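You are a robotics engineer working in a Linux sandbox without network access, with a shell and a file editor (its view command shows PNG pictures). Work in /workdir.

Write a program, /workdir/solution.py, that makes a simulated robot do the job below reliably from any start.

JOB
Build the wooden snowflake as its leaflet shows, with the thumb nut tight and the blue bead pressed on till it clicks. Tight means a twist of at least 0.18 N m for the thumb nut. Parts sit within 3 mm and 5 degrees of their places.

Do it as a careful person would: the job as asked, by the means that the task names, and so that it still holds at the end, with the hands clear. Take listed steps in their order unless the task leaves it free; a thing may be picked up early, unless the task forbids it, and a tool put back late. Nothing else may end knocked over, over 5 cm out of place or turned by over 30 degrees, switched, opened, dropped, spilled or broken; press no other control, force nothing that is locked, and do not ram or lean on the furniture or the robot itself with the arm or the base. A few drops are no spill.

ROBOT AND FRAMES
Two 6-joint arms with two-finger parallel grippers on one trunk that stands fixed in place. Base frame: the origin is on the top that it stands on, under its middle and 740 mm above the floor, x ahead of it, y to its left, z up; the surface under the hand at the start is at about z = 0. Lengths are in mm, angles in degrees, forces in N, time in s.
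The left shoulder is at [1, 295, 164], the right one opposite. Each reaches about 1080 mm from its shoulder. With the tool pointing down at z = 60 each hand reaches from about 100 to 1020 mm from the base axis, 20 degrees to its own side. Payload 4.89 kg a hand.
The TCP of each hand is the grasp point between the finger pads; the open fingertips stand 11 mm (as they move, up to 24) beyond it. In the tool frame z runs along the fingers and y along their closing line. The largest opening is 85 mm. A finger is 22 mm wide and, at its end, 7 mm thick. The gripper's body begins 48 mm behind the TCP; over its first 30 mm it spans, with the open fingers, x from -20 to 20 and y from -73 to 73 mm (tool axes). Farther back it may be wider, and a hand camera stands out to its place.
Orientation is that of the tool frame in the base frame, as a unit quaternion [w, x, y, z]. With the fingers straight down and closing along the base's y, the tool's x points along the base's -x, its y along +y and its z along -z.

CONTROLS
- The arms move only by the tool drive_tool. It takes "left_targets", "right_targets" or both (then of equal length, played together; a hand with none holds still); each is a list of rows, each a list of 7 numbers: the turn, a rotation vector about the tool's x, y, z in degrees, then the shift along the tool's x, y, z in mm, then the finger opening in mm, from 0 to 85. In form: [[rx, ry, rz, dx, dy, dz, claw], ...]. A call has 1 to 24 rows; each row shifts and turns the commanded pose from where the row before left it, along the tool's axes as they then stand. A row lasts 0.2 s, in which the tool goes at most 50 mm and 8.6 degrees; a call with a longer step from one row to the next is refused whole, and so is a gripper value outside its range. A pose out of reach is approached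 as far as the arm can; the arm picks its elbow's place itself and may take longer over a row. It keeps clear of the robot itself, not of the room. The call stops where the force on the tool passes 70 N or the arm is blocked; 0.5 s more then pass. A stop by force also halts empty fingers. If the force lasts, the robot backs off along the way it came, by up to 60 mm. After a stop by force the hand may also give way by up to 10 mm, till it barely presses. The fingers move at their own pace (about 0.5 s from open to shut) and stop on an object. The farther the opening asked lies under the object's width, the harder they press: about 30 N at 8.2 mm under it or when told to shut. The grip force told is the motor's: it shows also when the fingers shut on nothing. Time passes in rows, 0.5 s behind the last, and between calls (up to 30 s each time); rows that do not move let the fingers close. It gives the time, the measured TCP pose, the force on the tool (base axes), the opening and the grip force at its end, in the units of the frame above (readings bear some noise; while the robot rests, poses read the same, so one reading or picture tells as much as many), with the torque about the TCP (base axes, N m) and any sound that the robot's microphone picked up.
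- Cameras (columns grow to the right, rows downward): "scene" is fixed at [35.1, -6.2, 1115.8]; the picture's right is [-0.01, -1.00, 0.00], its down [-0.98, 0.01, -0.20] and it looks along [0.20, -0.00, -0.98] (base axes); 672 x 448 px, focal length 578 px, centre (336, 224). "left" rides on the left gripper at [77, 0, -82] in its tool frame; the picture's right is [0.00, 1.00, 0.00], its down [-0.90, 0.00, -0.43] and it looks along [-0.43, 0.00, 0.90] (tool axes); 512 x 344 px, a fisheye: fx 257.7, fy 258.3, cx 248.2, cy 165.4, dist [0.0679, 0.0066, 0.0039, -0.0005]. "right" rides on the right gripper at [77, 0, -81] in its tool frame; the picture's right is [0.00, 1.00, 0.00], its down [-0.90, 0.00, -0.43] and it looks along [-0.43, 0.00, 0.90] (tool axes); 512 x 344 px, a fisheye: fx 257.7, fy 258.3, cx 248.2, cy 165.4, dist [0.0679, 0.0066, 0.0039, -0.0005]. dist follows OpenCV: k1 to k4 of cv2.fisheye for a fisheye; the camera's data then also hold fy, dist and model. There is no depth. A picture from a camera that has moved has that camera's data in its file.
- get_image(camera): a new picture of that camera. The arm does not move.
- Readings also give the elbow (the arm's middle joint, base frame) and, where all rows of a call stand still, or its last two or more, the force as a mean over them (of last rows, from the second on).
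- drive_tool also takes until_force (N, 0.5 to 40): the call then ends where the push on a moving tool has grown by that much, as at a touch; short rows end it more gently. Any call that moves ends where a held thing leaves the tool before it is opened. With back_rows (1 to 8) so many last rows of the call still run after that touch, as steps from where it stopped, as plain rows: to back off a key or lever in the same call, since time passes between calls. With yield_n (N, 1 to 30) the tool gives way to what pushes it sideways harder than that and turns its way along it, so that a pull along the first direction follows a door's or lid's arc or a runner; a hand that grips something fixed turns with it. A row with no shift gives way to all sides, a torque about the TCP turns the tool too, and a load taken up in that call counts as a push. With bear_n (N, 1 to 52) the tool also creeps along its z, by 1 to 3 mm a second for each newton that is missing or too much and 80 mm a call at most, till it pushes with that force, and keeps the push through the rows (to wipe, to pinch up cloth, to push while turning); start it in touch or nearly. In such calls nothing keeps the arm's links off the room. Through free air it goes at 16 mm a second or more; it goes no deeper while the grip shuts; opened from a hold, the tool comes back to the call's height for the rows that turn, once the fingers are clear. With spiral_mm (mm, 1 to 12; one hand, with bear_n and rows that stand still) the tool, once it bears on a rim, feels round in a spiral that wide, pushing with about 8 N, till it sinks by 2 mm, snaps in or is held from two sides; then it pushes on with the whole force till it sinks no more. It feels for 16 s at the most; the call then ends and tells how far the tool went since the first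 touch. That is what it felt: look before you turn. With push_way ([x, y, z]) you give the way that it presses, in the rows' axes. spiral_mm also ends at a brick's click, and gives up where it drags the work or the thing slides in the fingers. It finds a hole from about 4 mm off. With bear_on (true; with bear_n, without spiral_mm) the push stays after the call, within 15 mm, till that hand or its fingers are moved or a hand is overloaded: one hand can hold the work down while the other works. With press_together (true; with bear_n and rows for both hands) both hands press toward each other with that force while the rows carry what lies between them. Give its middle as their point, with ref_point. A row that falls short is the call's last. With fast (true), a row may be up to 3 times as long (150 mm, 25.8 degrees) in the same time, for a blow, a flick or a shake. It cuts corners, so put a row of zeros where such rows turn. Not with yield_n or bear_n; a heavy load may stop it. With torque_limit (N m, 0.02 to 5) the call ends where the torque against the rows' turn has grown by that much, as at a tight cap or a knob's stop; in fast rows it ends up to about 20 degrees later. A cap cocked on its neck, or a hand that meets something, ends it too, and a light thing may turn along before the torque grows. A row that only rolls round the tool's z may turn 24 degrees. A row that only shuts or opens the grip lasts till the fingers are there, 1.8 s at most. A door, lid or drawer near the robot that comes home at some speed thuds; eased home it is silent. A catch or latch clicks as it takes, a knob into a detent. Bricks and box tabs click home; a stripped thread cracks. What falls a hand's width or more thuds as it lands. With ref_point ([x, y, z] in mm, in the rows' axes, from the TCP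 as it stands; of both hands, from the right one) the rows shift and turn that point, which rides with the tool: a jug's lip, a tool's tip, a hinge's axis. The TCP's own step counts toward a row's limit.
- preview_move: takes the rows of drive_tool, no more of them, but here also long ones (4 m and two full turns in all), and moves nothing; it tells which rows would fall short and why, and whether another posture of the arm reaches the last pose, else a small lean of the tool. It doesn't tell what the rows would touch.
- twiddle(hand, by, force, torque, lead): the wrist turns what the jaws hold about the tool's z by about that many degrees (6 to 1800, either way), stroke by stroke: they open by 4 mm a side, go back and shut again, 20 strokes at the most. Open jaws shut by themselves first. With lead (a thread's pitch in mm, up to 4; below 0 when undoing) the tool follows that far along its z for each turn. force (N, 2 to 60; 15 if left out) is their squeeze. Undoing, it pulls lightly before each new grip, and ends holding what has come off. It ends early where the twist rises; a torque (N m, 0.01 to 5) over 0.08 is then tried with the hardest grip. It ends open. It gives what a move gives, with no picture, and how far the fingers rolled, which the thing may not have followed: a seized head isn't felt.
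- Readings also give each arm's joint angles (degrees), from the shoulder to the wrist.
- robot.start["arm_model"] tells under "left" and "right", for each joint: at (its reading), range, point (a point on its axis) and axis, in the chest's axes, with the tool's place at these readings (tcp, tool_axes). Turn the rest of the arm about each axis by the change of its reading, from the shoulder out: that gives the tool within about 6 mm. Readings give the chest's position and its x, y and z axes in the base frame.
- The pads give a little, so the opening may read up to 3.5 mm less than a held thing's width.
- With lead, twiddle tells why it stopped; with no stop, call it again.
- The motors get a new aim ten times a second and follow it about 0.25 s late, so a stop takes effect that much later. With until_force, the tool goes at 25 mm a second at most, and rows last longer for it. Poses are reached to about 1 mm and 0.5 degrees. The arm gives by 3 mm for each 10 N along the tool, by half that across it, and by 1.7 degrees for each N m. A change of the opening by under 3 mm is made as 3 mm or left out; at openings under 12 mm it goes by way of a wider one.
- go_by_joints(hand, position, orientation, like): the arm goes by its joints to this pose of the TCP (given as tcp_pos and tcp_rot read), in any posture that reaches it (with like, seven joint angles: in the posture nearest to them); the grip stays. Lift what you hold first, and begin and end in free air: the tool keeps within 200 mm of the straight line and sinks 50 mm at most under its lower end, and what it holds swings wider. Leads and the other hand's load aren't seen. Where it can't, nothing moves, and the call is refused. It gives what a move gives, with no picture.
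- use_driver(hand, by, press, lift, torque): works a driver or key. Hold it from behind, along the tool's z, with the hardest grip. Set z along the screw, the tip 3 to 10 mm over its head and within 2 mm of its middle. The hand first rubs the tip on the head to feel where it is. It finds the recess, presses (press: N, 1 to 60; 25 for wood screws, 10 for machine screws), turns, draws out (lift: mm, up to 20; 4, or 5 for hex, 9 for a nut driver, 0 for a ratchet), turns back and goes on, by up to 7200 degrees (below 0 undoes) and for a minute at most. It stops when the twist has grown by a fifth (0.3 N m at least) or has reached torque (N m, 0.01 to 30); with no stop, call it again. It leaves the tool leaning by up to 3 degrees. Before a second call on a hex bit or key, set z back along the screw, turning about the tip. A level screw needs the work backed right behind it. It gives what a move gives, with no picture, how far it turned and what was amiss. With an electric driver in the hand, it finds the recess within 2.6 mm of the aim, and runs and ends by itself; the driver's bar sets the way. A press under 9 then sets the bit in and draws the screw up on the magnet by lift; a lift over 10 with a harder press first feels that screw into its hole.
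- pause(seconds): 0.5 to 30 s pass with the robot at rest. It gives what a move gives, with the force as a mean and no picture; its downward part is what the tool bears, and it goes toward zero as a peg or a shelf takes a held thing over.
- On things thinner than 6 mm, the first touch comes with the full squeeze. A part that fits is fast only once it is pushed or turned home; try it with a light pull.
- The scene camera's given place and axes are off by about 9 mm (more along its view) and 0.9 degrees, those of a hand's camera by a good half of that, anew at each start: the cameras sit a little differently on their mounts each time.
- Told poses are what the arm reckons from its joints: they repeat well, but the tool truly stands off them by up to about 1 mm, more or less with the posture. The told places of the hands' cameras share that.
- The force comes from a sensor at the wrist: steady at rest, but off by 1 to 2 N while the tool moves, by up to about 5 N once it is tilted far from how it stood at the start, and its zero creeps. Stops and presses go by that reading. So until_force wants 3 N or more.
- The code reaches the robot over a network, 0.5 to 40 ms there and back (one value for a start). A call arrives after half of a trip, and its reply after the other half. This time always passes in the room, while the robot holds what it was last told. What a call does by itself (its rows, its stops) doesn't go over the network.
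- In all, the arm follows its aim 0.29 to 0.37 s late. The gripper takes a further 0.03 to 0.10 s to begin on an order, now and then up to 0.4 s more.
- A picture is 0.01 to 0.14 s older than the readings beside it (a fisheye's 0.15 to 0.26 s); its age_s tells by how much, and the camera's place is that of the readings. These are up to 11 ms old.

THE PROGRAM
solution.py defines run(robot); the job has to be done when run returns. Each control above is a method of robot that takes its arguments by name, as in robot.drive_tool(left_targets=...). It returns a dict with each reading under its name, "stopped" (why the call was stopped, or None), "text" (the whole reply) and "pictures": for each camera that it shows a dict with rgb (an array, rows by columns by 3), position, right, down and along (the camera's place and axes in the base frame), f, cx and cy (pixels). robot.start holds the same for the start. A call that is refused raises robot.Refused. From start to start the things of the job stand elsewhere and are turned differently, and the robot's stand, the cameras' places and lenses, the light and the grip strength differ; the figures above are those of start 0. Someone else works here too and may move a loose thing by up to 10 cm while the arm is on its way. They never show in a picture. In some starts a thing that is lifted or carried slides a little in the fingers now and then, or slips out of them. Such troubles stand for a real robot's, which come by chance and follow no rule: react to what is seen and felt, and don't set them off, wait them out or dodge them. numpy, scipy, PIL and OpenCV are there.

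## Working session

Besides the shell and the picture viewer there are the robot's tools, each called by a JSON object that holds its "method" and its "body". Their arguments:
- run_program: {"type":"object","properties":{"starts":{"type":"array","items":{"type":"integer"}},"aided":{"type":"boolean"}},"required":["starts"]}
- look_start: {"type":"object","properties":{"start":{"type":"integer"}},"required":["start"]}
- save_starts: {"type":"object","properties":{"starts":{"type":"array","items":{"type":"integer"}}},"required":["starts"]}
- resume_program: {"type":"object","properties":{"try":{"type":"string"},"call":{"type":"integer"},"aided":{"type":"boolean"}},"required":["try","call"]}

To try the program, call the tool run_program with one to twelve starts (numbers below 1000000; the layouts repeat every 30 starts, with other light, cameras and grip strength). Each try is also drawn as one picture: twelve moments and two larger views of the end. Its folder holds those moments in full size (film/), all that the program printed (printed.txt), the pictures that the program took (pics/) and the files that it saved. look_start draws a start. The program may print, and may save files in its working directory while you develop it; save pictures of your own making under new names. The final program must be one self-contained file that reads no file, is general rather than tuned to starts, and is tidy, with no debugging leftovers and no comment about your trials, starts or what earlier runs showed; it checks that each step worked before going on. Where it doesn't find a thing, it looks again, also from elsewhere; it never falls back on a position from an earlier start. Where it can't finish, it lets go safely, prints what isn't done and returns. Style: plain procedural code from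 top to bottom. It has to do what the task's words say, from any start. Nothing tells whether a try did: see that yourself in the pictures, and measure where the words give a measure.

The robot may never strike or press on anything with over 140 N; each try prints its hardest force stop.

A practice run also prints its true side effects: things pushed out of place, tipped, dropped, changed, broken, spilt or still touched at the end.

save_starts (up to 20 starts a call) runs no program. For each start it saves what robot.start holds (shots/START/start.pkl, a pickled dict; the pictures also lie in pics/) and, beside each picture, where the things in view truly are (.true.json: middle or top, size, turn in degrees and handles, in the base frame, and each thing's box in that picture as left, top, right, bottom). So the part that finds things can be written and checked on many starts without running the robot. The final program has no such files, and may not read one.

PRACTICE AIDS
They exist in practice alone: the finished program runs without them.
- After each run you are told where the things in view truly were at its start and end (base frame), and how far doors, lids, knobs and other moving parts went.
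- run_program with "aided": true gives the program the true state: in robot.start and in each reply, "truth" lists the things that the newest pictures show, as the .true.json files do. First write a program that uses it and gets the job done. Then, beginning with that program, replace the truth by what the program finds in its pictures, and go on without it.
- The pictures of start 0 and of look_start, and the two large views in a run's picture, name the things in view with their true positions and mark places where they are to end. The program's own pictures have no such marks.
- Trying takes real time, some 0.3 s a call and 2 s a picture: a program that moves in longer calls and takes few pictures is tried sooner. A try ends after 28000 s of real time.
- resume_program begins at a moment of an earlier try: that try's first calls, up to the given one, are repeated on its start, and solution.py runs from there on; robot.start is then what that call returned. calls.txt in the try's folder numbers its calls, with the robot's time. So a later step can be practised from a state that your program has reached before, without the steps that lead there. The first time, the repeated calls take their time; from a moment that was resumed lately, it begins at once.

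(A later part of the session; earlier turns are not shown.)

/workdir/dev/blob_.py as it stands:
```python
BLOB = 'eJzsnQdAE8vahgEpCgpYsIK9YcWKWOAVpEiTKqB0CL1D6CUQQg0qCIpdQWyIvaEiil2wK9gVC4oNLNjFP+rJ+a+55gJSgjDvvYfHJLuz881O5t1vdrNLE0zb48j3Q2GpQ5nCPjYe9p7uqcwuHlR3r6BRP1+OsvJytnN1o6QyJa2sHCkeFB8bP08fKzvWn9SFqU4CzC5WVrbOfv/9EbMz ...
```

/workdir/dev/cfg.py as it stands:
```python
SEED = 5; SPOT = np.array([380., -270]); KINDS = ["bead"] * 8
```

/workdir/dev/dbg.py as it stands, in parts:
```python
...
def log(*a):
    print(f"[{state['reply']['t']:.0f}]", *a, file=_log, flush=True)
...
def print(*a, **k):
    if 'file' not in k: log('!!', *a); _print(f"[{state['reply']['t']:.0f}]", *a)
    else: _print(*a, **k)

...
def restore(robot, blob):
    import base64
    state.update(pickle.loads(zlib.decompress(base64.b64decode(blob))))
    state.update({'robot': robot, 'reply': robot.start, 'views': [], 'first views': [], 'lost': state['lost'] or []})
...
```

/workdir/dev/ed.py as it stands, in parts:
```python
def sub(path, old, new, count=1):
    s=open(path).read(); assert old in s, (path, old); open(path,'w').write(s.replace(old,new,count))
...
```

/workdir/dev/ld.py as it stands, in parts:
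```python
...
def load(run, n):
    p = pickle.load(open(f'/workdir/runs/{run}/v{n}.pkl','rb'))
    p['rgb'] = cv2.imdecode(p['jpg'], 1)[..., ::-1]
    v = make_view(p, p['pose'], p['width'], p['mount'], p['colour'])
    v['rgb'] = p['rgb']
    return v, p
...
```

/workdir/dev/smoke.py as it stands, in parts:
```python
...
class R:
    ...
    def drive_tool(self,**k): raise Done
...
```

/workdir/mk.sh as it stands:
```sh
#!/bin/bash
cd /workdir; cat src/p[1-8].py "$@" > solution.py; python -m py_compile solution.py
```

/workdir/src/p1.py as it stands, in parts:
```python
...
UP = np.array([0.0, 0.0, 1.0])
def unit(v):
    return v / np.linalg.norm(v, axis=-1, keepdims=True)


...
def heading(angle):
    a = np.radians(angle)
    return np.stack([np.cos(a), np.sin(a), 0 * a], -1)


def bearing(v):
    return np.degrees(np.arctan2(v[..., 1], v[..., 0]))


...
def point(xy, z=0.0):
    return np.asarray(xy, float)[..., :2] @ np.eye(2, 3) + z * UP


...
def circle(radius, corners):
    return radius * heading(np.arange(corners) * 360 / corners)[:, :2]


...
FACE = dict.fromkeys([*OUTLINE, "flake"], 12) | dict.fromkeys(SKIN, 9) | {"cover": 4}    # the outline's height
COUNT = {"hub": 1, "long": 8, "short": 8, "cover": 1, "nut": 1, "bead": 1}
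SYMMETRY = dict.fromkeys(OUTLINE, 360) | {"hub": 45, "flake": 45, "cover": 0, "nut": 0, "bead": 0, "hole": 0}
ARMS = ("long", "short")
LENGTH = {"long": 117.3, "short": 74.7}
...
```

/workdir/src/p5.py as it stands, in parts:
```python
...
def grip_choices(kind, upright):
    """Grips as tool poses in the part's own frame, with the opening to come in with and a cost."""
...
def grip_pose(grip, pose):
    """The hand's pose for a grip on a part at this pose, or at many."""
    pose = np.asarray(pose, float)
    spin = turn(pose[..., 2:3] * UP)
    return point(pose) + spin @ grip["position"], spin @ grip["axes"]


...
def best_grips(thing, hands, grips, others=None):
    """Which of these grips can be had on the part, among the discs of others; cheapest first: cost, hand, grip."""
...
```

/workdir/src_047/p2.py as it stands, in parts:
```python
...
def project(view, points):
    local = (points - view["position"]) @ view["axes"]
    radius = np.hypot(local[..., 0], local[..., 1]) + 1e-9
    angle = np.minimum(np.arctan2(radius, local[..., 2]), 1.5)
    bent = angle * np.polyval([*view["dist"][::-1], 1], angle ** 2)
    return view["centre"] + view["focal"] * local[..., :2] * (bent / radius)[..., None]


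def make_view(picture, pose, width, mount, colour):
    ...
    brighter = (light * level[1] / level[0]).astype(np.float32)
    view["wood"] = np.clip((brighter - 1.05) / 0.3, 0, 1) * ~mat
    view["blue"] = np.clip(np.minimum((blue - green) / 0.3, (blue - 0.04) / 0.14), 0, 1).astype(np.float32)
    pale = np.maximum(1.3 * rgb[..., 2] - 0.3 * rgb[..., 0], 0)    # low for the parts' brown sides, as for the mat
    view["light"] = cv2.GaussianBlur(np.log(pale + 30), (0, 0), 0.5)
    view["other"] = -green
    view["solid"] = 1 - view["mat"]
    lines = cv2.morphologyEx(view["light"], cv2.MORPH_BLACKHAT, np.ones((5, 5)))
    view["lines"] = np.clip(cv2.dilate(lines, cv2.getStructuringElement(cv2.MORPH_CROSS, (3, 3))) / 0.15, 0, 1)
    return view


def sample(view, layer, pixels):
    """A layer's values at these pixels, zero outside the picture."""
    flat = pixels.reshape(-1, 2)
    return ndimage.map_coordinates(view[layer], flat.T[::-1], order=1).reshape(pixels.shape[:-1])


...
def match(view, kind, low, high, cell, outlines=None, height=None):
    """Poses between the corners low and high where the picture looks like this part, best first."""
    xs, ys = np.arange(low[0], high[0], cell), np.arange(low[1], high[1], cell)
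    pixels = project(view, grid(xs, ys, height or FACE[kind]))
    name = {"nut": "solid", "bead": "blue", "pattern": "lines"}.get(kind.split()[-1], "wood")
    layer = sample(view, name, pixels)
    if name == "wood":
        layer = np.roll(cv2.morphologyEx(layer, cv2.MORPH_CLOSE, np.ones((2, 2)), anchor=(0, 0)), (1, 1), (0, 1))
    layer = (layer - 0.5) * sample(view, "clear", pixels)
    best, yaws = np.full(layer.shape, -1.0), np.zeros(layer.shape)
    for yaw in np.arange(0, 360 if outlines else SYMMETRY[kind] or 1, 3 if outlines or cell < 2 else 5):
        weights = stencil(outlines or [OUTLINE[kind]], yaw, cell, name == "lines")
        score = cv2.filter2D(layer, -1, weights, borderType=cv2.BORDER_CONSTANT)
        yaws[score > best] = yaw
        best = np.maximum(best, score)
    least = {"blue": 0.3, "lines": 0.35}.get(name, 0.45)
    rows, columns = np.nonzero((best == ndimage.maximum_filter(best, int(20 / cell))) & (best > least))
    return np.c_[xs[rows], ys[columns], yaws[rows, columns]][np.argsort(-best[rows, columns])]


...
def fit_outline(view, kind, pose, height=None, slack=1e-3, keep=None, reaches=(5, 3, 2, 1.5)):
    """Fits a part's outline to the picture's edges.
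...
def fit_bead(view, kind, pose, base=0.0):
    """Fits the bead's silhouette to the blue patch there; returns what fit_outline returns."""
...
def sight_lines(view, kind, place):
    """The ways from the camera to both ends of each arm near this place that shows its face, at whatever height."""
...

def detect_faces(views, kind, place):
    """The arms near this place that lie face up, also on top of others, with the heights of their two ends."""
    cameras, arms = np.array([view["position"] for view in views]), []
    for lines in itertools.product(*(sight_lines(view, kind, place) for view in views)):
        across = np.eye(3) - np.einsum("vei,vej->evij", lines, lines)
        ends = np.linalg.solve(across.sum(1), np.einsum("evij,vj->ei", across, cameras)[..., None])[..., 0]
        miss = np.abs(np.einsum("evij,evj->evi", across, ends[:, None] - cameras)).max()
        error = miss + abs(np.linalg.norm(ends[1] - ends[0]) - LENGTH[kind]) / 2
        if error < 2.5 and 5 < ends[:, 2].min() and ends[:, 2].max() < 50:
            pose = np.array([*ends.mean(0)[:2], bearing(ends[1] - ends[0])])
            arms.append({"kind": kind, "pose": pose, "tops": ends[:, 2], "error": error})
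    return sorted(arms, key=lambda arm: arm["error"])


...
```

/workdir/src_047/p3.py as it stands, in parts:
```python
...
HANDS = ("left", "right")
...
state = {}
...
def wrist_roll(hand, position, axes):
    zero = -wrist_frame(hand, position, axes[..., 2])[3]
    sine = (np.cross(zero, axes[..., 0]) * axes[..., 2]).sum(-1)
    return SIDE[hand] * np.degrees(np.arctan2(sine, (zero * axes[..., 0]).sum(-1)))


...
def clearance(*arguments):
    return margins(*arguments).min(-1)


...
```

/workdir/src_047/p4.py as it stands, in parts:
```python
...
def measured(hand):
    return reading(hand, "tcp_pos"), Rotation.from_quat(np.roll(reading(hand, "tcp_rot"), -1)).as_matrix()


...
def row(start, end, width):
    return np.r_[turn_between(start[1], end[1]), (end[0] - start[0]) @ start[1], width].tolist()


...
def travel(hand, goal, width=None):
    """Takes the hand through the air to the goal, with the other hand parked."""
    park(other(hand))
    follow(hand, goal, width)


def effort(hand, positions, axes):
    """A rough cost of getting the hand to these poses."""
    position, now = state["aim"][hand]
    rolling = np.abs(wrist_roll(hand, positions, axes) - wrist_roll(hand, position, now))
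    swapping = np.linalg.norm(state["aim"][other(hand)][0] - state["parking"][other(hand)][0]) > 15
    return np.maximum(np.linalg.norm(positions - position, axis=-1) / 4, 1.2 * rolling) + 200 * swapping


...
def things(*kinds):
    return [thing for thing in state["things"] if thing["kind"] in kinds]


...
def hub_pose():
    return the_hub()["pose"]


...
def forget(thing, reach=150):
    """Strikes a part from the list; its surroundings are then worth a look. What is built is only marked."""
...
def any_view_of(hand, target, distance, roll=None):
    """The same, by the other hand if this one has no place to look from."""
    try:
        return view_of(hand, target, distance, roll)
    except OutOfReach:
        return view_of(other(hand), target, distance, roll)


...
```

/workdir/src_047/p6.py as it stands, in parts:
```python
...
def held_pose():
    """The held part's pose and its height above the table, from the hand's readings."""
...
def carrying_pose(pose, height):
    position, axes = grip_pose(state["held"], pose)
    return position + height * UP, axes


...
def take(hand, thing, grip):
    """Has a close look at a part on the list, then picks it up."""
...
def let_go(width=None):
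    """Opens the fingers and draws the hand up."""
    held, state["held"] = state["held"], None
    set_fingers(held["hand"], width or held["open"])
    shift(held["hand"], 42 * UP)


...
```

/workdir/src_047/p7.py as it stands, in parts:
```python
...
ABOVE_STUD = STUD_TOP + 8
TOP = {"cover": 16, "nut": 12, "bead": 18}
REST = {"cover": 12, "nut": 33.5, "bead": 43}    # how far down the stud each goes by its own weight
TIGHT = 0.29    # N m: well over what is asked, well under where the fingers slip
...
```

```bash
cd /workdir && ls runs | tail -13 && sed -n '/thread_on: the part slipped/,+22p' runs/049_start101/log.txt | cut -c1-200; grep -B6 'thread_on: the part slipped' runs/049_start101/log.txt | cut -c1-200; echo ---; grep -B14 -A16 'has not clicked' runs/049_start98/log.txt | cut -c1-220; echo ---; grep -B6 'out of reach$' runs/049_start99/log.txt runs/049_start104/log.txt | cut -c1-330
```

```text
048_start83
049_start100
049_start101
049_start102
049_start103
049_start104
049_start105
049_start106
049_start95
049_start96
049_start97
049_start98
049_start99
[812] !! thread_on: the part slipped out
[818] obs 80 right [ 423. -132.  219.] seen c list bchn
[820] obs 81 right [ 456. -207.  175.] seen c list bchn
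[827] took right cover [ 451.53 -260.46   -0.  ] cost 0 w 31.6 43.6 [ 0.03 -0.37 29.2 ]
[827] plan right 3 [[452.0, -261.0, 59.0], [338.0, -230.0, 76.0], [280.0, -125.0, 87.0]]
[831]   fit 82 hole d [1.02 0.08] -0.0 z 0.0 [-0.  0.] vis 1.0 fit 1.0 1.0
[831]   fit 82 flake d [0.37 0.27] 0.04 z -0.0 [ 0. -0.] vis 0.57 fit 0.6 531
[831]   fit 82 hub d [-0.17 -0.  ] 0.07 z 0.0 [ 0. -0.] vis 0.7 fit 1.0 46
[831] hub 82 [250.78 -89.79   2.08]
[839]   sink 12.5 [ 0.29 -0.23] right 88.8 31.6 [250.6 -91.   41.7] [ 1.  -0.1 -0.6] 0.01 [ 1.5 -0.4  0.2]
[844] obs 83 right [509. -10. 183.] seen nb list bhn
[851] took right nut [485.44 -59.18   0.  ] cost 0 w 26.0 43.8 [-0.16 -0.71 25.9 ]
[851] plan right 3 [[486.0, -60.0, 57.0], [428.0, -136.0, 73.0], [280.0, -125.0, 84.0]]
[856]   fit 84 hole d [ 0.45 -1.49] 0.0 z -0.0 [-0. -0.] vis 1.0 fit 1.0 1.0
[856]   fit 84 flake d [-0.18 -0.12] 0.02 z -0.0 [ 0. -0.] vis 0.53 fit 0.56 704
[856]   fit 84 hub d [ 0.17 -0.04] 0.07 z 0.0 [ 0. -0.] vis 0.78 fit 0.92 80
[856] hub 84 [250.77 -89.95   2.1 ]
[860]   sink 33.9 [-0.3  -0.31] right 89.3 26.0 [249.5 -90.4  59.8] [ 0.5 -0.2 -0.4] 0.0 [ 1.2 -0.6 -0.4]
[865]   fit 85 flake d [-0.68  0.23] -0.99 z -0.0 [0. 0.] vis 0.97 fit 0.78 736
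[865]   fit 85 hub d [-0.43  0.13] -0.13 z 0.0 [-0. -0.] vis 1.0 fit 0.99 80
[865] hub 85 [249.66 -89.64   2.01]
[865] obs 85 right [214. -18. 268.] seen b list bh
[874]   fit 86 flake d [ 0.65 -0.45] -0.96 z -0.0 [-0. -0.] vis 0.97 fit 0.83 736
[796] obs 78 right [ 305. -150.  269.] seen b list bchn
[796] RAD [250.59 -90.07   2.04] -0.7/0.5 -0.2/-0.3 -0.4/0.7 0.1/-0.4 -0.1/0.3 -0.2/0.2 0.4/0.2 -0.1/-0.6 -0.5/0.1 0.3/-0.2 0.5/0.1 0.3/-0.7 0.1/-0.2 0.4/-0.1 -0.8/-0.3 0.5/0.2
[803] obs 79 right [ 443. -364.  175.] seen c list bchn
[810] took right cover [ 495.22 -359.58    0.  ] cost 0 w 33.2 44.1 [ 0.64  0.25 28.9 ]
[810] plan right 3 [[496.0, -359.0, 59.0], [407.0, -171.0, 76.0], [296.0, -98.0, 87.0]]
[812]   drive right [ 427.6 -213.6   72.3] [ 1.2 -0.8 -0.6] ['stopped in row 8 (right hand): the held thing left the tool; the commanded pose is now the measured one']
[812] !! thread_on: the part slipped out
---
[1168] plan right 3 [[505.0, -17.0, 56.0], [456.0, -75.0, 87.0], [208.0, -30.0, 84.0]]
[1173]   bead 101 [-0.72 -1.11] (0.8389907, 0.30009253453289686)
[1173]   fit 101 flake d [1.32 0.69] -2.5 z -0.0 [0. 0.] vis 0.57 fit 0.65 724
[1173]   fit 101 hub d [-0.2 -0.3] -0.74 z 0.0 [0. 0.] vis 0.81 fit 1.0 80
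[1173] hub 101 [253.53 -30.01  -0.03]
[1175]   drive right [254.2 -28.8  74.2] [-0.3  0.9  0.6] ["stopped in row 4 (right hand): the force on the tool changed by as much as was asked; the commanded pose now lies on the row's line, as far along as the tool go
[1175]   step right -134.1 17.7 [254.2 -28.8  74.2] [-0.3  0.9  0.6] 0.01 [ 0.3 -0.3  0.9]
[1175]   sink 48.7 [-0.42  0.11] right -134.1 17.7 [254.2 -28.8  74.2] [-0.3  0.9  0.6] 0.01 [ 0.3 -0.3  0.9]
[1176]   sink 43.9 [-0.22  0.21] right -134.1 17.7 [254.4 -28.7  69.4] [-0.3  0.8  0.5] 0.02 [ 0.3 -0.3  1.1]
[1181]   fit 102 flake d [-0.01  0.46] -0.09 z -0.0 [0. 0.] vis 0.97 fit 0.82 736
[1181]   fit 102 hub d [0.04 0.05] -0.41 z 0.0 [0. 0.] vis 1.0 fit 1.0 80
[1181] hub 102 [253.56 -29.5   -0.09]
[1181] obs 102 right [334. -14. 272.] seen  list h
[1185]   drive right [253.5 -29.6  85.2] [-0.6 -0.3  2.2] ["stopped in row 5 (right hand): the force on the tool changed by as much as was asked; the commanded pose now lies on the row's line, as far along as the tool go
[1194] !! press_bead: the bead has not clicked
[1198]   fit 103 flake d [0.29 0.43] -0.16 z -0.0 [0. 0.] vis 0.98 fit 0.85 736
[1198]   fit 103 hub d [0.36 0.4 ] -0.57 z 0.0 [0. 0.] vis 1.0 fit 0.99 80
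[1198] hub 103 [254.21 -28.67  -0.16]
[1198] obs 103 right [341. -34. 286.] seen  list h
[1200]   step right -104.5 0.0 [253.8 -28.8 110.1] [0.  0.4 1. ] 0.02 [ 0.6 -0.2  0.9]
[1203]   drive right [254.6 -28.1  84.3] [-0.5  0.5  1.7] ["stopped in row 5 (right hand): the force on the tool changed by as much as was asked; the commanded pose now lies on the row's line, as far along as the tool go
[1205]   drive right [255.  -27.9  83.8] [-1.3 -0.9 19. ] ['heard: snap']
[1206]   pressed right -104.8 0.0 [254.1 -28.8 109.9] [-0.1  0.1  0. ] 0.0 [ 0.4 -0.5  0.5]
[1208]   fit 104 flake d [-0.4  -0.64] -0.18 z -0.0 [0. 0.] vis 0.97 fit 0.84 736
[1208]   fit 104 hub d [0.39 0.46] -0.41 z 0.0 [0. 0.] vis 1.0 fit 1.0 80
[1208] hub 104 [254.21 -28.85  -0.18]
[1208] obs 104 right [334. -55. 271.] seen  list h
[1212]   fit 105 flake d [-0.32 -0.62] -0.14 z -0.0 [0. 0.] vis 0.97 fit 0.83 736
[1212]   fit 105 hub d [0.42 0.3 ] -0.58 z 0.0 [-0.  0.] vis 1.0 fit 1.0 80
[1212] hub 105 [254.31 -29.17  -0.14]
[1212] obs 105 right [310. -92. 270.] seen  list h
---
runs/049_start99/log.txt-[292] obs 35 right [ 315. -137.  135.] seen  list bchlllnssssssss
runs/049_start99/log.txt-[295]   lineup 0.9 [-0.42  0.05] 0.83
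runs/049_start99/log.txt-[297]   fit 36 long d [-0.1   0.12] -0.07 z -0.0 [-0. -0.] vis 0.7 fit 0.93 20
runs/049_start99/log.txt-[300] SEATED right 10
runs/049_start99/log.txt-[304] plan left 3 [[424.0, 630.0, 420.0], [142.0, 311.0, 124.0], [53.0, 240.0, 67.0]]
runs/049_start99/log.txt-[307]   drive left [179.6 351.6 159.4] [-0.1 -0.2  0.3] ["left hand out of reach, approached as far as the arm can: row 11 (row 11: the arm would meet the robot's body; short by 26.0 mm and 3.0 degrees)"]
runs/049_start99/log.txt:[307] !! fit_arm: the left hand was stopped: out of reach
--
runs/049_start104/log.txt-[729] obs 72 left [334.  85. 137.] seen  list bchnssss
runs/049_start104/log.txt-[733]   lineup 3.5 [0.09 0.19] -0.15
runs/049_start104/log.txt-[736]   fit 73 short d [0.74 0.18] -0.07 z 0.0 [-0. -0.] vis 1.0 fit 1.0 46
runs/049_start104/log.txt-[739] SEATED left 5
runs/049_start104/log.txt-[739] plan left 3 [[320.0, 127.0, 67.0], [323.0, 15.0, 86.0], [365.0, -412.0, 102.0]]
runs/049_start104/log.txt-[743]   drive left [ 360.5 -371.7  101. ] [ 0.2 -0.2 -0.5] ['left hand out of reach, approached as far as the arm can: row 14 (row 14: the arm would meet the other arm; short by 42.0 mm and 1.0 degrees)']
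runs/049_start104/log.txt:[743] !! fit_arm: the left hand was stopped: out of reach
```

View /workdir/runs/049_start98/film.png

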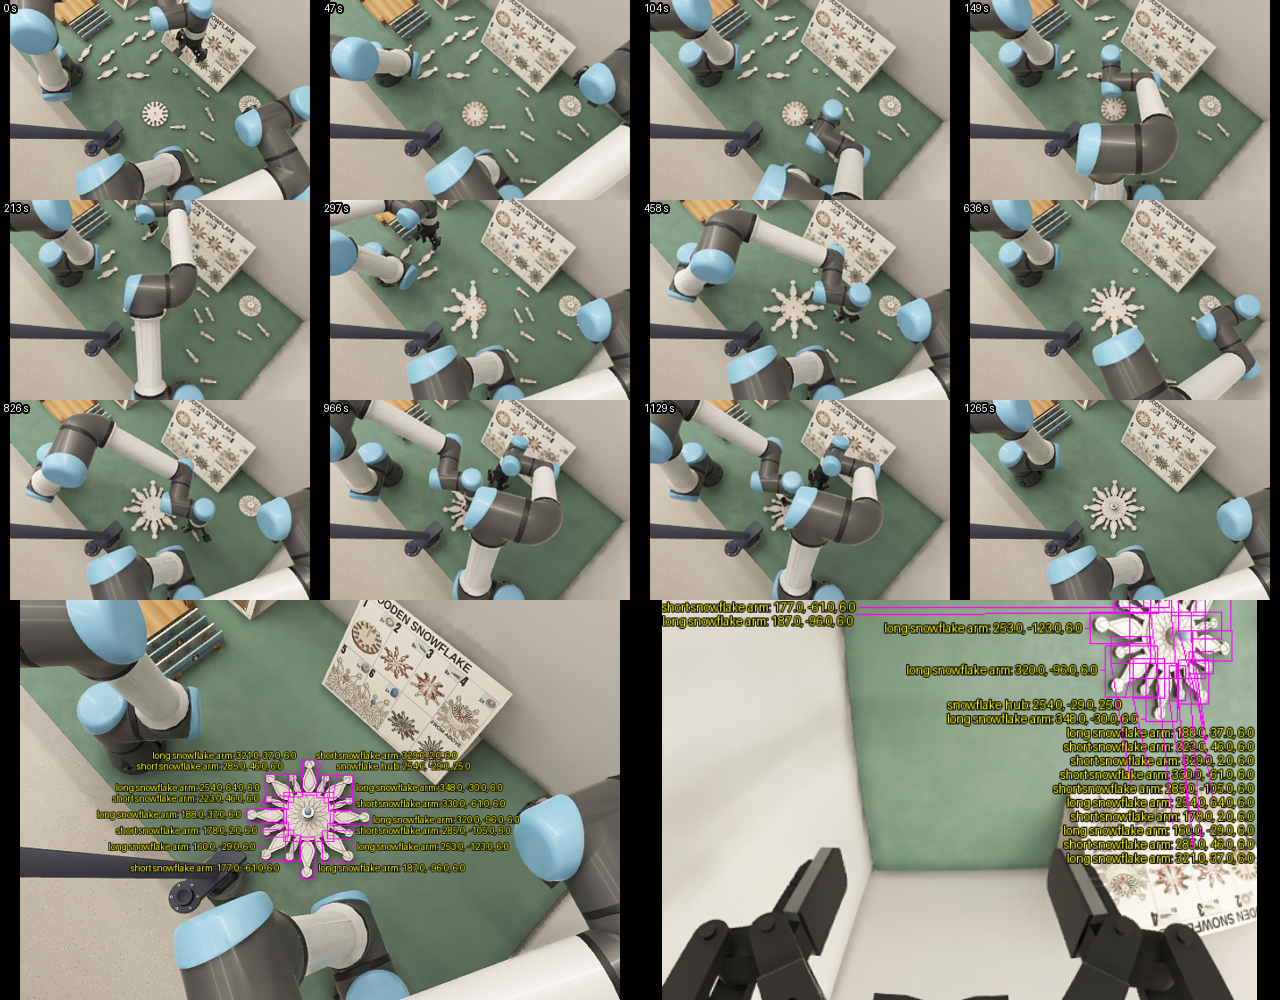

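```bash
cd /workdir && cp -r src src_049 && cat dev/blob.py dev/r_round.py dev/ld.py dev/sh.py dev/ed.py; ls dev; ls runs/049_start105/*.pkz | tail -8; grep -n -E 'RAD|took .* (cover|nut|bead)' runs/049_start105/log.txt | cut -c1-90; head -3 runs/049_start105/calls.txt | cut -c1-200
```

```text
"""usage: blob.py RUN TIME -> writes dev/blob_.py, prints the call number"""
import sys,glob,base64
run,t=sys.argv[1],float(sys.argv[2])
f=min(glob.glob(f'/workdir/runs/{run}/s*.pkz'),key=lambda f:abs(float(f.split('/')[-1][1:-4])-t)); t=float(f.split('/')[-1][1:-4])
open('/workdir/dev/blob_.py','w').write('\nBLOB = %r\n'%base64.b64encode(open(f,'rb').read()).decode())
c=[l.split() for l in open(f'/workdir/runs/{run}/calls.txt')]
print(f,[x for x in c if x[0].isdigit() and abs(float(x[1])-t)<0.16])

def run(robot):
    restore(robot, BLOB)
    rng = np.random.default_rng(SEED)
    def drop(kind):
        if not gather(): return False
        thing = things(kind)[0]
        options = best_grips(thing, HANDS, grip_choices(kind, True))
        if not options:
            move_aside([thing], HANDS); return False
        _, hand, grip = options[0]
        take(hand, thing, grip)
        travel(hand, carrying_pose(np.r_[SPOT + rng.normal(0, 30, 2), held_pose()[0][2]], 31 + rng.uniform(0, 25)))
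        p, a = state["aim"][hand]
        way = next(w for w in heading(rng.uniform(0, 360, 99)) if min(clearance(hand, p + 125 * w + z * UP, a, 40.) for z in (0, 45)) > 15)
        rows = [row((p, a), (p + 24 * way, a), state["width"][hand] if i < 2 else grip["width"] + 3) for i in range(5)]
        state["reply"] = robot.drive_tool(**{f"{hand}_targets": rows})
        state["aim"][hand] = measured(hand)
        held = state["held"]; pose = held_pose()[0]; let_go(); forget({**held, "pose": pose})
        v = view_of(hand, pose * [1, 1, 0] - 15 * way, 200); observe(v)
        log("DROP", kind, v["n"], pose, [t["pose"] for t in things(kind)])
    for kind in KINDS:
        try:
            attempt(drop, kind); attempt(gather)
        except Setback as e:
            log("FAILED", e); break
import sys, pickle, numpy as np, cv2
src = ''.join(open(f'/workdir/src/p{i}.py').read() for i in range(1,9) if __import__('os').path.exists(f'/workdir/src/p{i}.py'))
exec(src)
np.set_printoptions(precision=2, suppress=True, linewidth=200)
def load(run, n):
    p = pickle.load(open(f'/workdir/runs/{run}/v{n}.pkl','rb'))
    p['rgb'] = cv2.imdecode(p['jpg'], 1)[..., ::-1]
    v = make_view(p, p['pose'], p['width'], p['mount'], p['colour'])
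    v['rgb'] = p['rgb']
    return v, p
def sheet(ims, name, cols=2, scale=1):
    ims = [cv2.resize(np.ascontiguousarray(i), None, fx=scale, fy=scale, interpolation=cv2.INTER_CUBIC) for i in ims]
    while len(ims) % cols: ims.append(0*ims[0])
    cv2.imwrite(name, np.vstack([np.hstack(ims[i:i+cols]) for i in range(0,len(ims),cols)])[..., ::-1])
exec(open('/workdir/dev/ld.py').read())
run=sys.argv[1]; ns=list(map(int,sys.argv[2:]))
ims=[]
for n in ns:
    im=load(run,n)[0]['rgb'].copy(); cv2.putText(im,str(n),(4,16),0,0.5,(255,0,0),1); ims.append(im)
sheet(ims,'/workdir/pics/a.png',3 if len(ns)>4 else 2,1 if len(ns)>4 else 1.4)
def sub(path, old, new, count=1):
    s=open(path).read(); assert old in s, (path, old); open(path,'w').write(s.replace(old,new,count))
p1,p2,p3,p4,p5,p6,p7,p8=[f'/workdir/src/p{i}.py' for i in range(1,9)]
base.py
blob.py
blob_.py
c1.py
cfg.py
dbg.py
e1.py
e2.py
e3.py
e4.py
e5.py
e6.py
e7.py
e8.py
ed.py
fake.py
kin0.py
ld.py
lib0.py
mont.py
plot.py
r1.py
r2.py
r_bead.py
r_cont.py
r_cont2.py
r_prev.py
r_prev2.py
r_prev3.py
r_round.py
r_stray.py
r_survey.py
sh.py
sh2.py
slips.py
slips2.py
smoke.py
t1.py
t10.py
t11.py
t12.py
t13.py
t14.py
t15.py
t16.py
t17.py
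t18.py
t19.py
t2.py
t20.py
t21.py
t22.py
t23.py
t24.py
t25.py
t26.py
t27.py
t28.py
t29.py
t3.py
t30.py
t31.py
t32.py
t33.py
t34.py
t35.py
t36.py
t37.py
t38.py
t39.py
t4.py
t40.py
t41.py
t42.py
t43.py
t44.py
t45.py
t5.py
t6.py
t7.py
t8.py
t9.py
v1.py
v2.py
vis0.py
x1.py
x2.py
x3.py
x4.py
runs/049_start105/s00738.9.pkz
runs/049_start105/s00747.8.pkz
runs/049_start105/s00774.7.pkz
runs/049_start105/s00800.3.pkz
runs/049_start105/s01023.7.pkz
runs/049_start105/s01043.0.pkz
runs/049_start105/s01060.8.pkz
runs/049_start105/s01091.3.pkz
247:[748] RAD [361.48  51.63   3.88] -0.3/-0.6 0.2/-0.2 -0.3/0.2 0.2/-0.0 -0.6/-0.2 0.3/0.
249:[762] took right cover [ 507.09 -262.57   -0.  ] cost 0 w 31.7 18.3 [-0.29 -0.09 29.5 
257:[788] took right nut [ 433.11 -422.5     0.  ] cost 0 w 27.6 30.3 [-0.65  0.14 26.5 ]
272:[806] RAD [361.12  51.92   3.91] -0.6/-0.5 -0.0/-0.2 -0.5/-0.1 0.0/-0.2 -0.2/-0.4 -0.1
293:[916] RAD [362.36  51.32   1.68] -0.1/-0.6 0.2/-0.8 -0.0/-0.8 0.0/-0.6 -0.4/-0.5 -0.2/
320:[1034] took right bead [ 287.81 -148.79   -4.14] cost 0 w 17.5 24.5 [ 0.17  0.12 25.7 
342:[1069] RAD [363.82  50.34  -0.67] 0.1/-0.0 0.3/0.3 0.6/0.1 0.3/-0.2 0.3/-0.0 0.7/-0.4 
355:[1091] RAD [363.88  50.62  -0.65] -0.1/0.0 0.0/0.3 0.5/-0.1 0.4/-0.2 0.3/-0.2 0.7/-0.6
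1 6.7 s drive_tool
2 8.3 s drive_tool
3 9.3 s pause
```

```bash
cd /workdir && python dev/blob.py 049_start105 747.8 && cat > dev/r_onflake.py <<'E'

def drop_on(kind, angle, radius, rng):
    thing = things(kind)[0]
    _, hand, grip = best_grips(thing, HANDS, grip_choices(kind, True))[0]
    take(hand, thing, grip)
    way = -heading(angle + rng.uniform(-25, 25))
    spot = point(hub_pose()) + radius * heading(angle) - 60 * way
    poses = point(spot) + np.arange(0, 360, 15.0)[:, None] * UP
    p, a = grip_pose(state["held"], poses)
    room = np.minimum(clearance(hand, p + 35 * UP, a, 50.), clearance(hand, p + 35 * UP + 70 * way, a, 50.))
    cost = effort(hand, p, a) + 30 * np.maximum(20 - room, 0)
    travel(hand, carrying_pose(poses[np.argmin(cost)], rng.uniform(33, 55)))
    p, a = state["aim"][hand]
    rows = [row((p, a), (p + 22 * way, a), state["width"][hand] if i < 1 else grip["width"] + 4) for i in range(3)]
    state["reply"] = state["robot"].drive_tool(**{f"{hand}_targets": rows})
    state["aim"][hand] = measured(hand)
    held = state["held"]; pose = held_pose()[0]; let_go(); forget({**held, "pose": pose})
    log("DROP", kind, pose)
    return hand, pose

def run(robot):
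    restore(robot, BLOB)
    rng = np.random.default_rng(SEED)
    first = rng.uniform(-60, 60)
    for kind, angle, radius in zip(("cover", "nut", "bead"), first + np.array([-90, 30, 130]), RADII):
        hand, pose = drop_on(kind, angle, radius, rng)
        place = point(pose)
        for roll in np.array([1, -1]) * np.copysign(90, wrist_roll(hand, *state["aim"][hand])):
            v = any_view_of(hand, place, 230, roll)
            log("VIEW", kind, v["n"], place)
    log(robot.get_image(camera="scene").get("truth"))
E
echo 'SEED=1; RADII=(130,110,110)' > dev/cfg.py; ./mk.sh dev/dbg.py dev/blob_.py dev/cfg.py dev/r_onflake.py
```

```text
/workdir/runs/049_start105/s00747.8.pkz [['492', '747.8', 's', 'pause'], ['493', '747.8', 's', 'get_image']]
```

{"method": "resume_program", "body": {"try": "049_start105", "call": 493, "aided": true}}

```text
start 105: the program ran to its end; ended at 836 s after 55 calls; force stops 0; side effects: none; picture: runs/050_start105/film.png
truly, at the start (base frame, mm): snowflake hub middle [362.0, 53.0, 25.0], turned 4.0 degrees; long snowflake arm middle [109.0, 3.0, 6.0], turned 92.0 degrees; short snowflake arm middle [330.0, -354.0, 6.0], turned 17.0 degrees; long snowflake arm middle [253.0, 148.0, 6.0], turned -91.0 degrees; short snowflake arm middle [230.0, -20.0, 6.0], turned -177.0 degrees; long snowflake arm middle [256.0, 278.0, 6.0], turned -1.0 degrees; short snowflake arm middle [179.0, -142.0, 6.0], turned 166.0 degrees; long snowflake arm middle [283.0, 444.0, 6.0], turned -32.0 degrees; short snowflake arm middle [482.0, -148.0, 6.0], turned -180.0 degrees; long snowflake arm middle [464.0, 178.0, 6.0], turned 179.0 degrees; short snowflake arm middle [401.0, -96.0, 6.0], turned 77.0 degrees;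 long snowflake arm middle [452.0, 282.0, 6.0], turned 24.0 degrees; short snowflake arm middle [539.0, -422.0, 6.0], turned 166.0 degrees; long snowflake arm middle [437.0, 361.0, 6.0], turned 0.0 degrees; short snowflake arm middle [98.0, -213.0, 6.0], turned 2.0 degrees; long snowflake arm middle [519.0, 448.0, 6.0], turned -148.0 degrees
truly, at the end (base frame, mm): snowflake hub middle [362.0, 52.0, 25.0], turned 4.0 degrees; long snowflake arm middle [291.0, 114.0, 6.0], turned 139.0 degrees; short snowflake arm middle [438.0, 26.0, 6.0], turned -19.0 degrees; long snowflake arm middle [300.0, -18.0, 6.0], turned -131.0 degrees; short snowflake arm middle [398.0, -20.0, 6.0], turned -64.0 degrees; long snowflake arm middle [355.0, 146.0, 6.0], turned 93.0 degrees; short snowflake arm middle [288.0, 16.0, 6.0], turned -154.0 degrees; long snowflake arm middle [432.0, -9.0, 6.0], turned -41.0 degrees; short snowflake arm middle [284.0, 78.0, 6.0], turned 161.0 degrees; long snowflake arm middle [268.0, 47.0, 6.0], turned -177.0 degrees; short snowflake arm middle [325.0, 126.0, 6.0], turned 117.0 degrees; long snowflake arm middle [423.0, 123.0, 6.0], turned 49.0 degrees; short snowflake arm middle [336.0, -25.0, 6.0], turned -109.0 degrees; long snowflake arm middle [455.0, 58.0, 6.0], turned 3.0 degrees; short snowflake arm middle [435.0, 89.0, 6.0], turned 26.0 degrees; long snowflake arm middle [368.0, -41.0, 6.0], turned -86.0 degrees
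```

```bash
cd /workdir && grep -E 'DROP|VIEW|!!' runs/050_start105/log.txt | cut -c1-150; tail -1 runs/050_start105/log.txt | cut -c1-600; python dev/sh.py 050_start105 $(grep VIEW runs/050_start105/log.txt | awk '{print $4}')
```

```text
[766] DROP cover [361.14 -71.94 -14.99]
[769] VIEW cover 2 [361.14 -71.94   0.  ]
[776] VIEW cover 3 [361.14 -71.94   0.  ]
[798] DROP nut [452.63 104.44 -45.06]
[800] VIEW nut 5 [452.63 104.44   0.  ]
[806] VIEW nut 6 [452.63 104.44   0.  ]
[826] DROP bead [293.04 129.19  45.34]
[829] VIEW bead 8 [293.04 129.19   0.  ]
[836] VIEW bead 9 [293.04 129.19   0.  ]
[836] [{'name': 'snowflake hub', 'centre': [362.0, 52.0, 25.0], 'size': [124.0, 124.0, 50.0], 'yaw': 4.0, 'tilt': 0, 'foot_top_z': [0.0, 50.0]}, {'name': 'long snowflake arm', 'centre': [291.0, 114.0, 6.0], 'size': [118.0, 36.0, 12.0], 'yaw': 139.0, 'tilt': 0, 'foot_top_z': [0.0, 12.0]}, {'name': 'short snowflake arm', 'centre': [438.0, 26.0, 6.0], 'size': [75.0, 20.0, 12.0], 'yaw': -19.0, 'tilt': 0, 'foot_top_z': [0.0, 12.0]}, {'name': 'long snowflake arm', 'centre': [300.0, -18.0, 6.0], 'size': [118.0, 36.0, 12.0], 'yaw': -131.0, 'tilt': 0, 'foot_top_z': [0.0, 12.0]}, {'name': 'short snowfla
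```

View /workdir/pics/a.png

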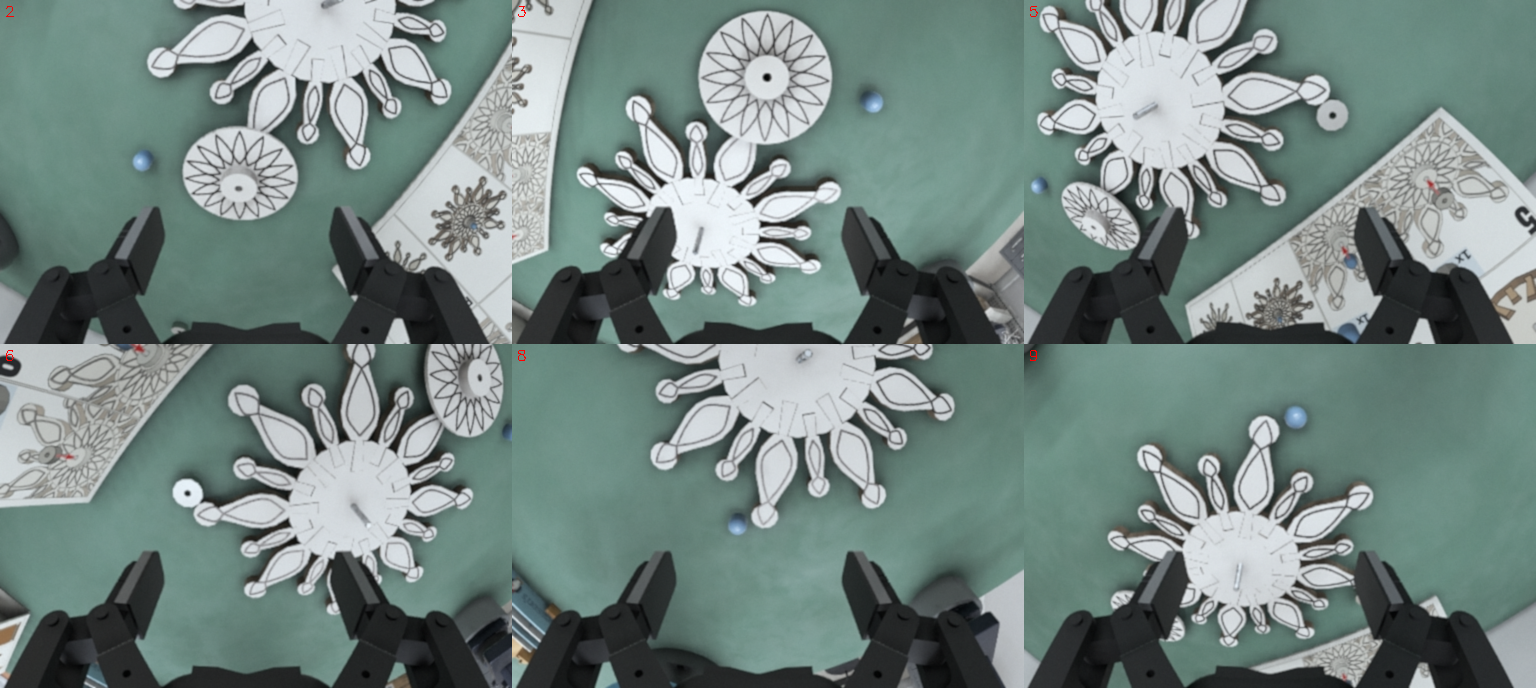

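```bash
cd /workdir && python - <<'E'
exec(open('/workdir/dev/ed.py').read())
sub(p1, '''COUNT = {"hub"''', '''TOP = {"long": 12, "short": 12, "cover": 16, "nut": 12, "bead": 18}
COUNT = {"hub"''')
sub(p7, '''TOP = {"cover": 16, "nut": 12, "bead": 18}\n''', '')
sub(p1, '''    view["lines"] = np.clip(''', '''    view["dots"] = np.clip(cv2.morphologyEx(view["light"], cv2.MORPH_BLACKHAT, np.ones((11, 11))) / 0.5, 0, 1)
    view["lines"] = np.clip(''') if 'view["lines"]' in open(p1).read() else sub(p2, '''    view["lines"] = np.clip(''', '''    view["dots"] = np.clip(cv2.morphologyEx(view["light"], cv2.MORPH_BLACKHAT, np.ones((11, 11))) / 0.5, 0, 1)
    view["lines"] = np.clip(''')
sub(p2, '''{"nut": "solid", "bead": "blue", "pattern": "lines"}''', '''{"nut": "solid", "bead": "blue", "pattern": "lines", "hole": "dots"}''')
sub(p2, '''def detect_faces(views, kind, place):
    """The arms near this place that lie face up, also on top of others, with the heights of their two ends."""
    cameras, arms = np.array([view["position"] for view in views]), []
    for lines in itertools.product(*(sight_lines(view, kind, place) for view in views)):
        across = np.eye(3) - np.einsum("vei,vej->evij", lines, lines)
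        ends = np.linalg.solve(across.sum(1), np.einsum("evij,vj->ei", across, cameras)[..., None])[..., 0]
        miss = np.abs(np.einsum("evij,evj->evi", across, ends[:, None] - cameras)).max()
        error = miss + abs(np.linalg.norm(ends[1] - ends[0]) - LENGTH[kind]) / 2
        if error < 2.5 and 5 < ends[:, 2].min() and ends[:, 2].max() < 50:
            pose = np.array([*ends.mean(0)[:2], bearing(ends[1] - ends[0])])
            arms.append({"kind": kind, "pose": pose, "tops": ends[:, 2], "error": error})
    return sorted(arms, key=lambda arm: arm["error"])
''', '''def round_sight_lines(view, kind, place):
    """The same for a round part, whose two ends are one: the bead's middle, or a hole with a plain face around it."""
    lines = []
    for pose in match(view, "bead" if kind == "bead" else "hole", place - 170, place + 170, 1.0, height=18)[:16]:
        if kind == "bead":
            full, visible, fitting = fit_bead(view, kind, pose, 9)
        else:
            full, visible, fitting = fit_outline(view, "hole", pose, 18, reaches=(3, 2.5, 2))
            face = sample(view, "light", project(view, point(circle(8, 48) + full[:2], 18)))
            fitting *= np.ptp(face) < 0.25
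        if visible > 0.85 and fitting > 0.6:
            lines.append([unit(point(full, 18) - view["position"])] * 2)
    return lines


def detect_faces(views, kind, place):
    """The parts near this place that lie face up, also on top of others, with the heights of their two ends."""
    cameras, parts = np.array([view["position"] for view in views]), []
    finder = sight_lines if kind in ARMS else round_sight_lines
    for lines in itertools.product(*(finder(view, kind, place) for view in views)):
        across = np.eye(3) - np.einsum("vei,vej->evij", lines, lines)
        ends = np.linalg.solve(across.sum(1), np.einsum("evij,vj->ei", across, cameras)[..., None])[..., 0]
        miss = np.abs(np.einsum("evij,evj->evi", across, ends[:, None] - cameras)).max()
        error = miss + abs(np.linalg.norm(ends[1] - ends[0]) - LENGTH.get(kind, 0)) / 2
        if error < 2.5 and 5 < ends[:, 2].min() and ends[:, 2].max() < 50:
            pose = np.array([*ends.mean(0)[:2], bearing(ends[1] - ends[0])])
            parts.append({"kind": kind, "pose": pose, "tops": ends[:, 2] + 9 * (kind == "bead"), "error": error})
    return sorted(parts, key=lambda part: part["error"])
''')
E
cat > /tmp/t.py <<'E'
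exec(open('/workdir/dev/ld.py').read())
import time
for kind,ns,place in (('cover',(2,3),(361,-72)),('nut',(5,6),(452,104)),('bead',(8,9),(293,129)),('bead',(2,3),(361,-72))):
    vs=[load('050_start105',n)[0] for n in ns]; place=point(np.array(place,float))
    t=time.time()
    print(kind,[len(round_sight_lines(v,kind,place)) for v in vs],[(p['pose'],p['tops'],round(p['error'],2)) for p in detect_faces(vs,kind,place)], time.time()-t)
    if kind!='bead':
      for v in vs:
        out=[]
        for pose in match(v,'hole',place-170,place+170,1.0,height=18)[:16]:
            full,vis,fit=fit_outline(v,'hole',pose,18,reaches=(3,2.5,2))
            face=sample(v,'light',project(v,point(circle(8,48)+full[:2],18)))
            out.append('%.0f,%.0f f%.2f p%.2f'%(*full[:2],fit,np.ptp(face)))
        print('   ',out)
E
python /tmp/t.py
```

```text
cover [1, 1] [(array([ 380.42, -118.97,    0.  ]), array([25.26, 25.26]), np.float64(0.08))] 0.48746490478515625
    ['382,-123 f1.00 p0.02', '382,-59 f0.56 p1.01', '385,-26 f0.38 p1.10', '309,11 f0.25 p1.22', '407,-17 f0.38 p1.13', '399,-3 f0.44 p1.14', '294,4 f0.38 p1.22', '425,41 f0.56 p1.37', '417,18 f0.31 p1.26', '423,67 f0.38 p1.18', '377,-13 f0.38 p1.11', '484,48 f0.56 p1.09', '351,-15 f0.31 p1.25', '329,-7 f0.38 p1.27', '437,75 f0.38 p1.17', '448,-39 f0.50 p0.97']
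    ['380,-118 f1.00 p0.03', '385,-58 f0.50 p1.04', '387,-29 f0.38 p1.12', '401,-6 f0.50 p1.19', '356,83 f0.56 p0.51', '309,8 f0.75 p1.41', '421,16 f0.81 p1.47', '297,58 f0.81 p1.29', '460,-0 f0.62 p1.26', '352,-18 f0.62 p1.45', '451,-41 f0.75 p1.22', '331,-11 f0.62 p1.52', '291,-52 f0.56 p1.40', '380,-16 f0.62 p1.09', '303,78 f0.81 p1.29', '403,-63 f0.25 p1.32']
nut [1, 1] [(array([479.78, 153.81,   0.  ]), array([12.06, 12.06]), np.float64(0.11))] 0.450319766998291
    ['478,154 f1.00 p0.06', '589,-22 f0.88 p0.47', '614,-7 f0.75 p0.72', '607,-23 f0.94 p0.72', '324,108 f0.31 p1.30', '607,186 f0.75 p0.49', '427,44 f0.56 p1.24', '309,16 f0.62 p1.07', '430,101 f0.31 p1.17', '345,117 f0.31 p1.33', '611,67 f0.81 p0.58', '337,131 f0.38 p1.31', '401,1 f0.50 p1.28', '420,24 f0.56 p1.30', '394,111 f0.44 p1.31', '298,65 f0.50 p1.25']
    ['481,151 f1.00 p0.03', '589,204 f0.56 p0.50', '300,63 f0.62 p0.86', '439,15 f0.31 p1.25', '311,13 f0.62 p1.19', '430,42 f0.44 p1.14', '423,20 f0.44 p1.24', '404,-2 f0.62 p1.40', '396,110 f0.62 p1.44', '386,-59 f0.88 p1.35', '285,67 f0.50 p0.84', '355,-13 f0.69 p1.51', '428,69 f0.44 p1.41', '376,117 f0.62 p1.51', '454,139 f0.69 p1.42', '418,91 f0.38 p1.47']
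bead [1, 1] [(array([259.42, 172.29,   0.  ]), array([18.47, 18.47]), np.float64(0.14))] 0.15164470672607422
bead [1, 1] [(array([ 287.8 , -148.67,    0.  ]), array([18.74, 18.74]), np.float64(0.08))] 0.14107346534729004
```

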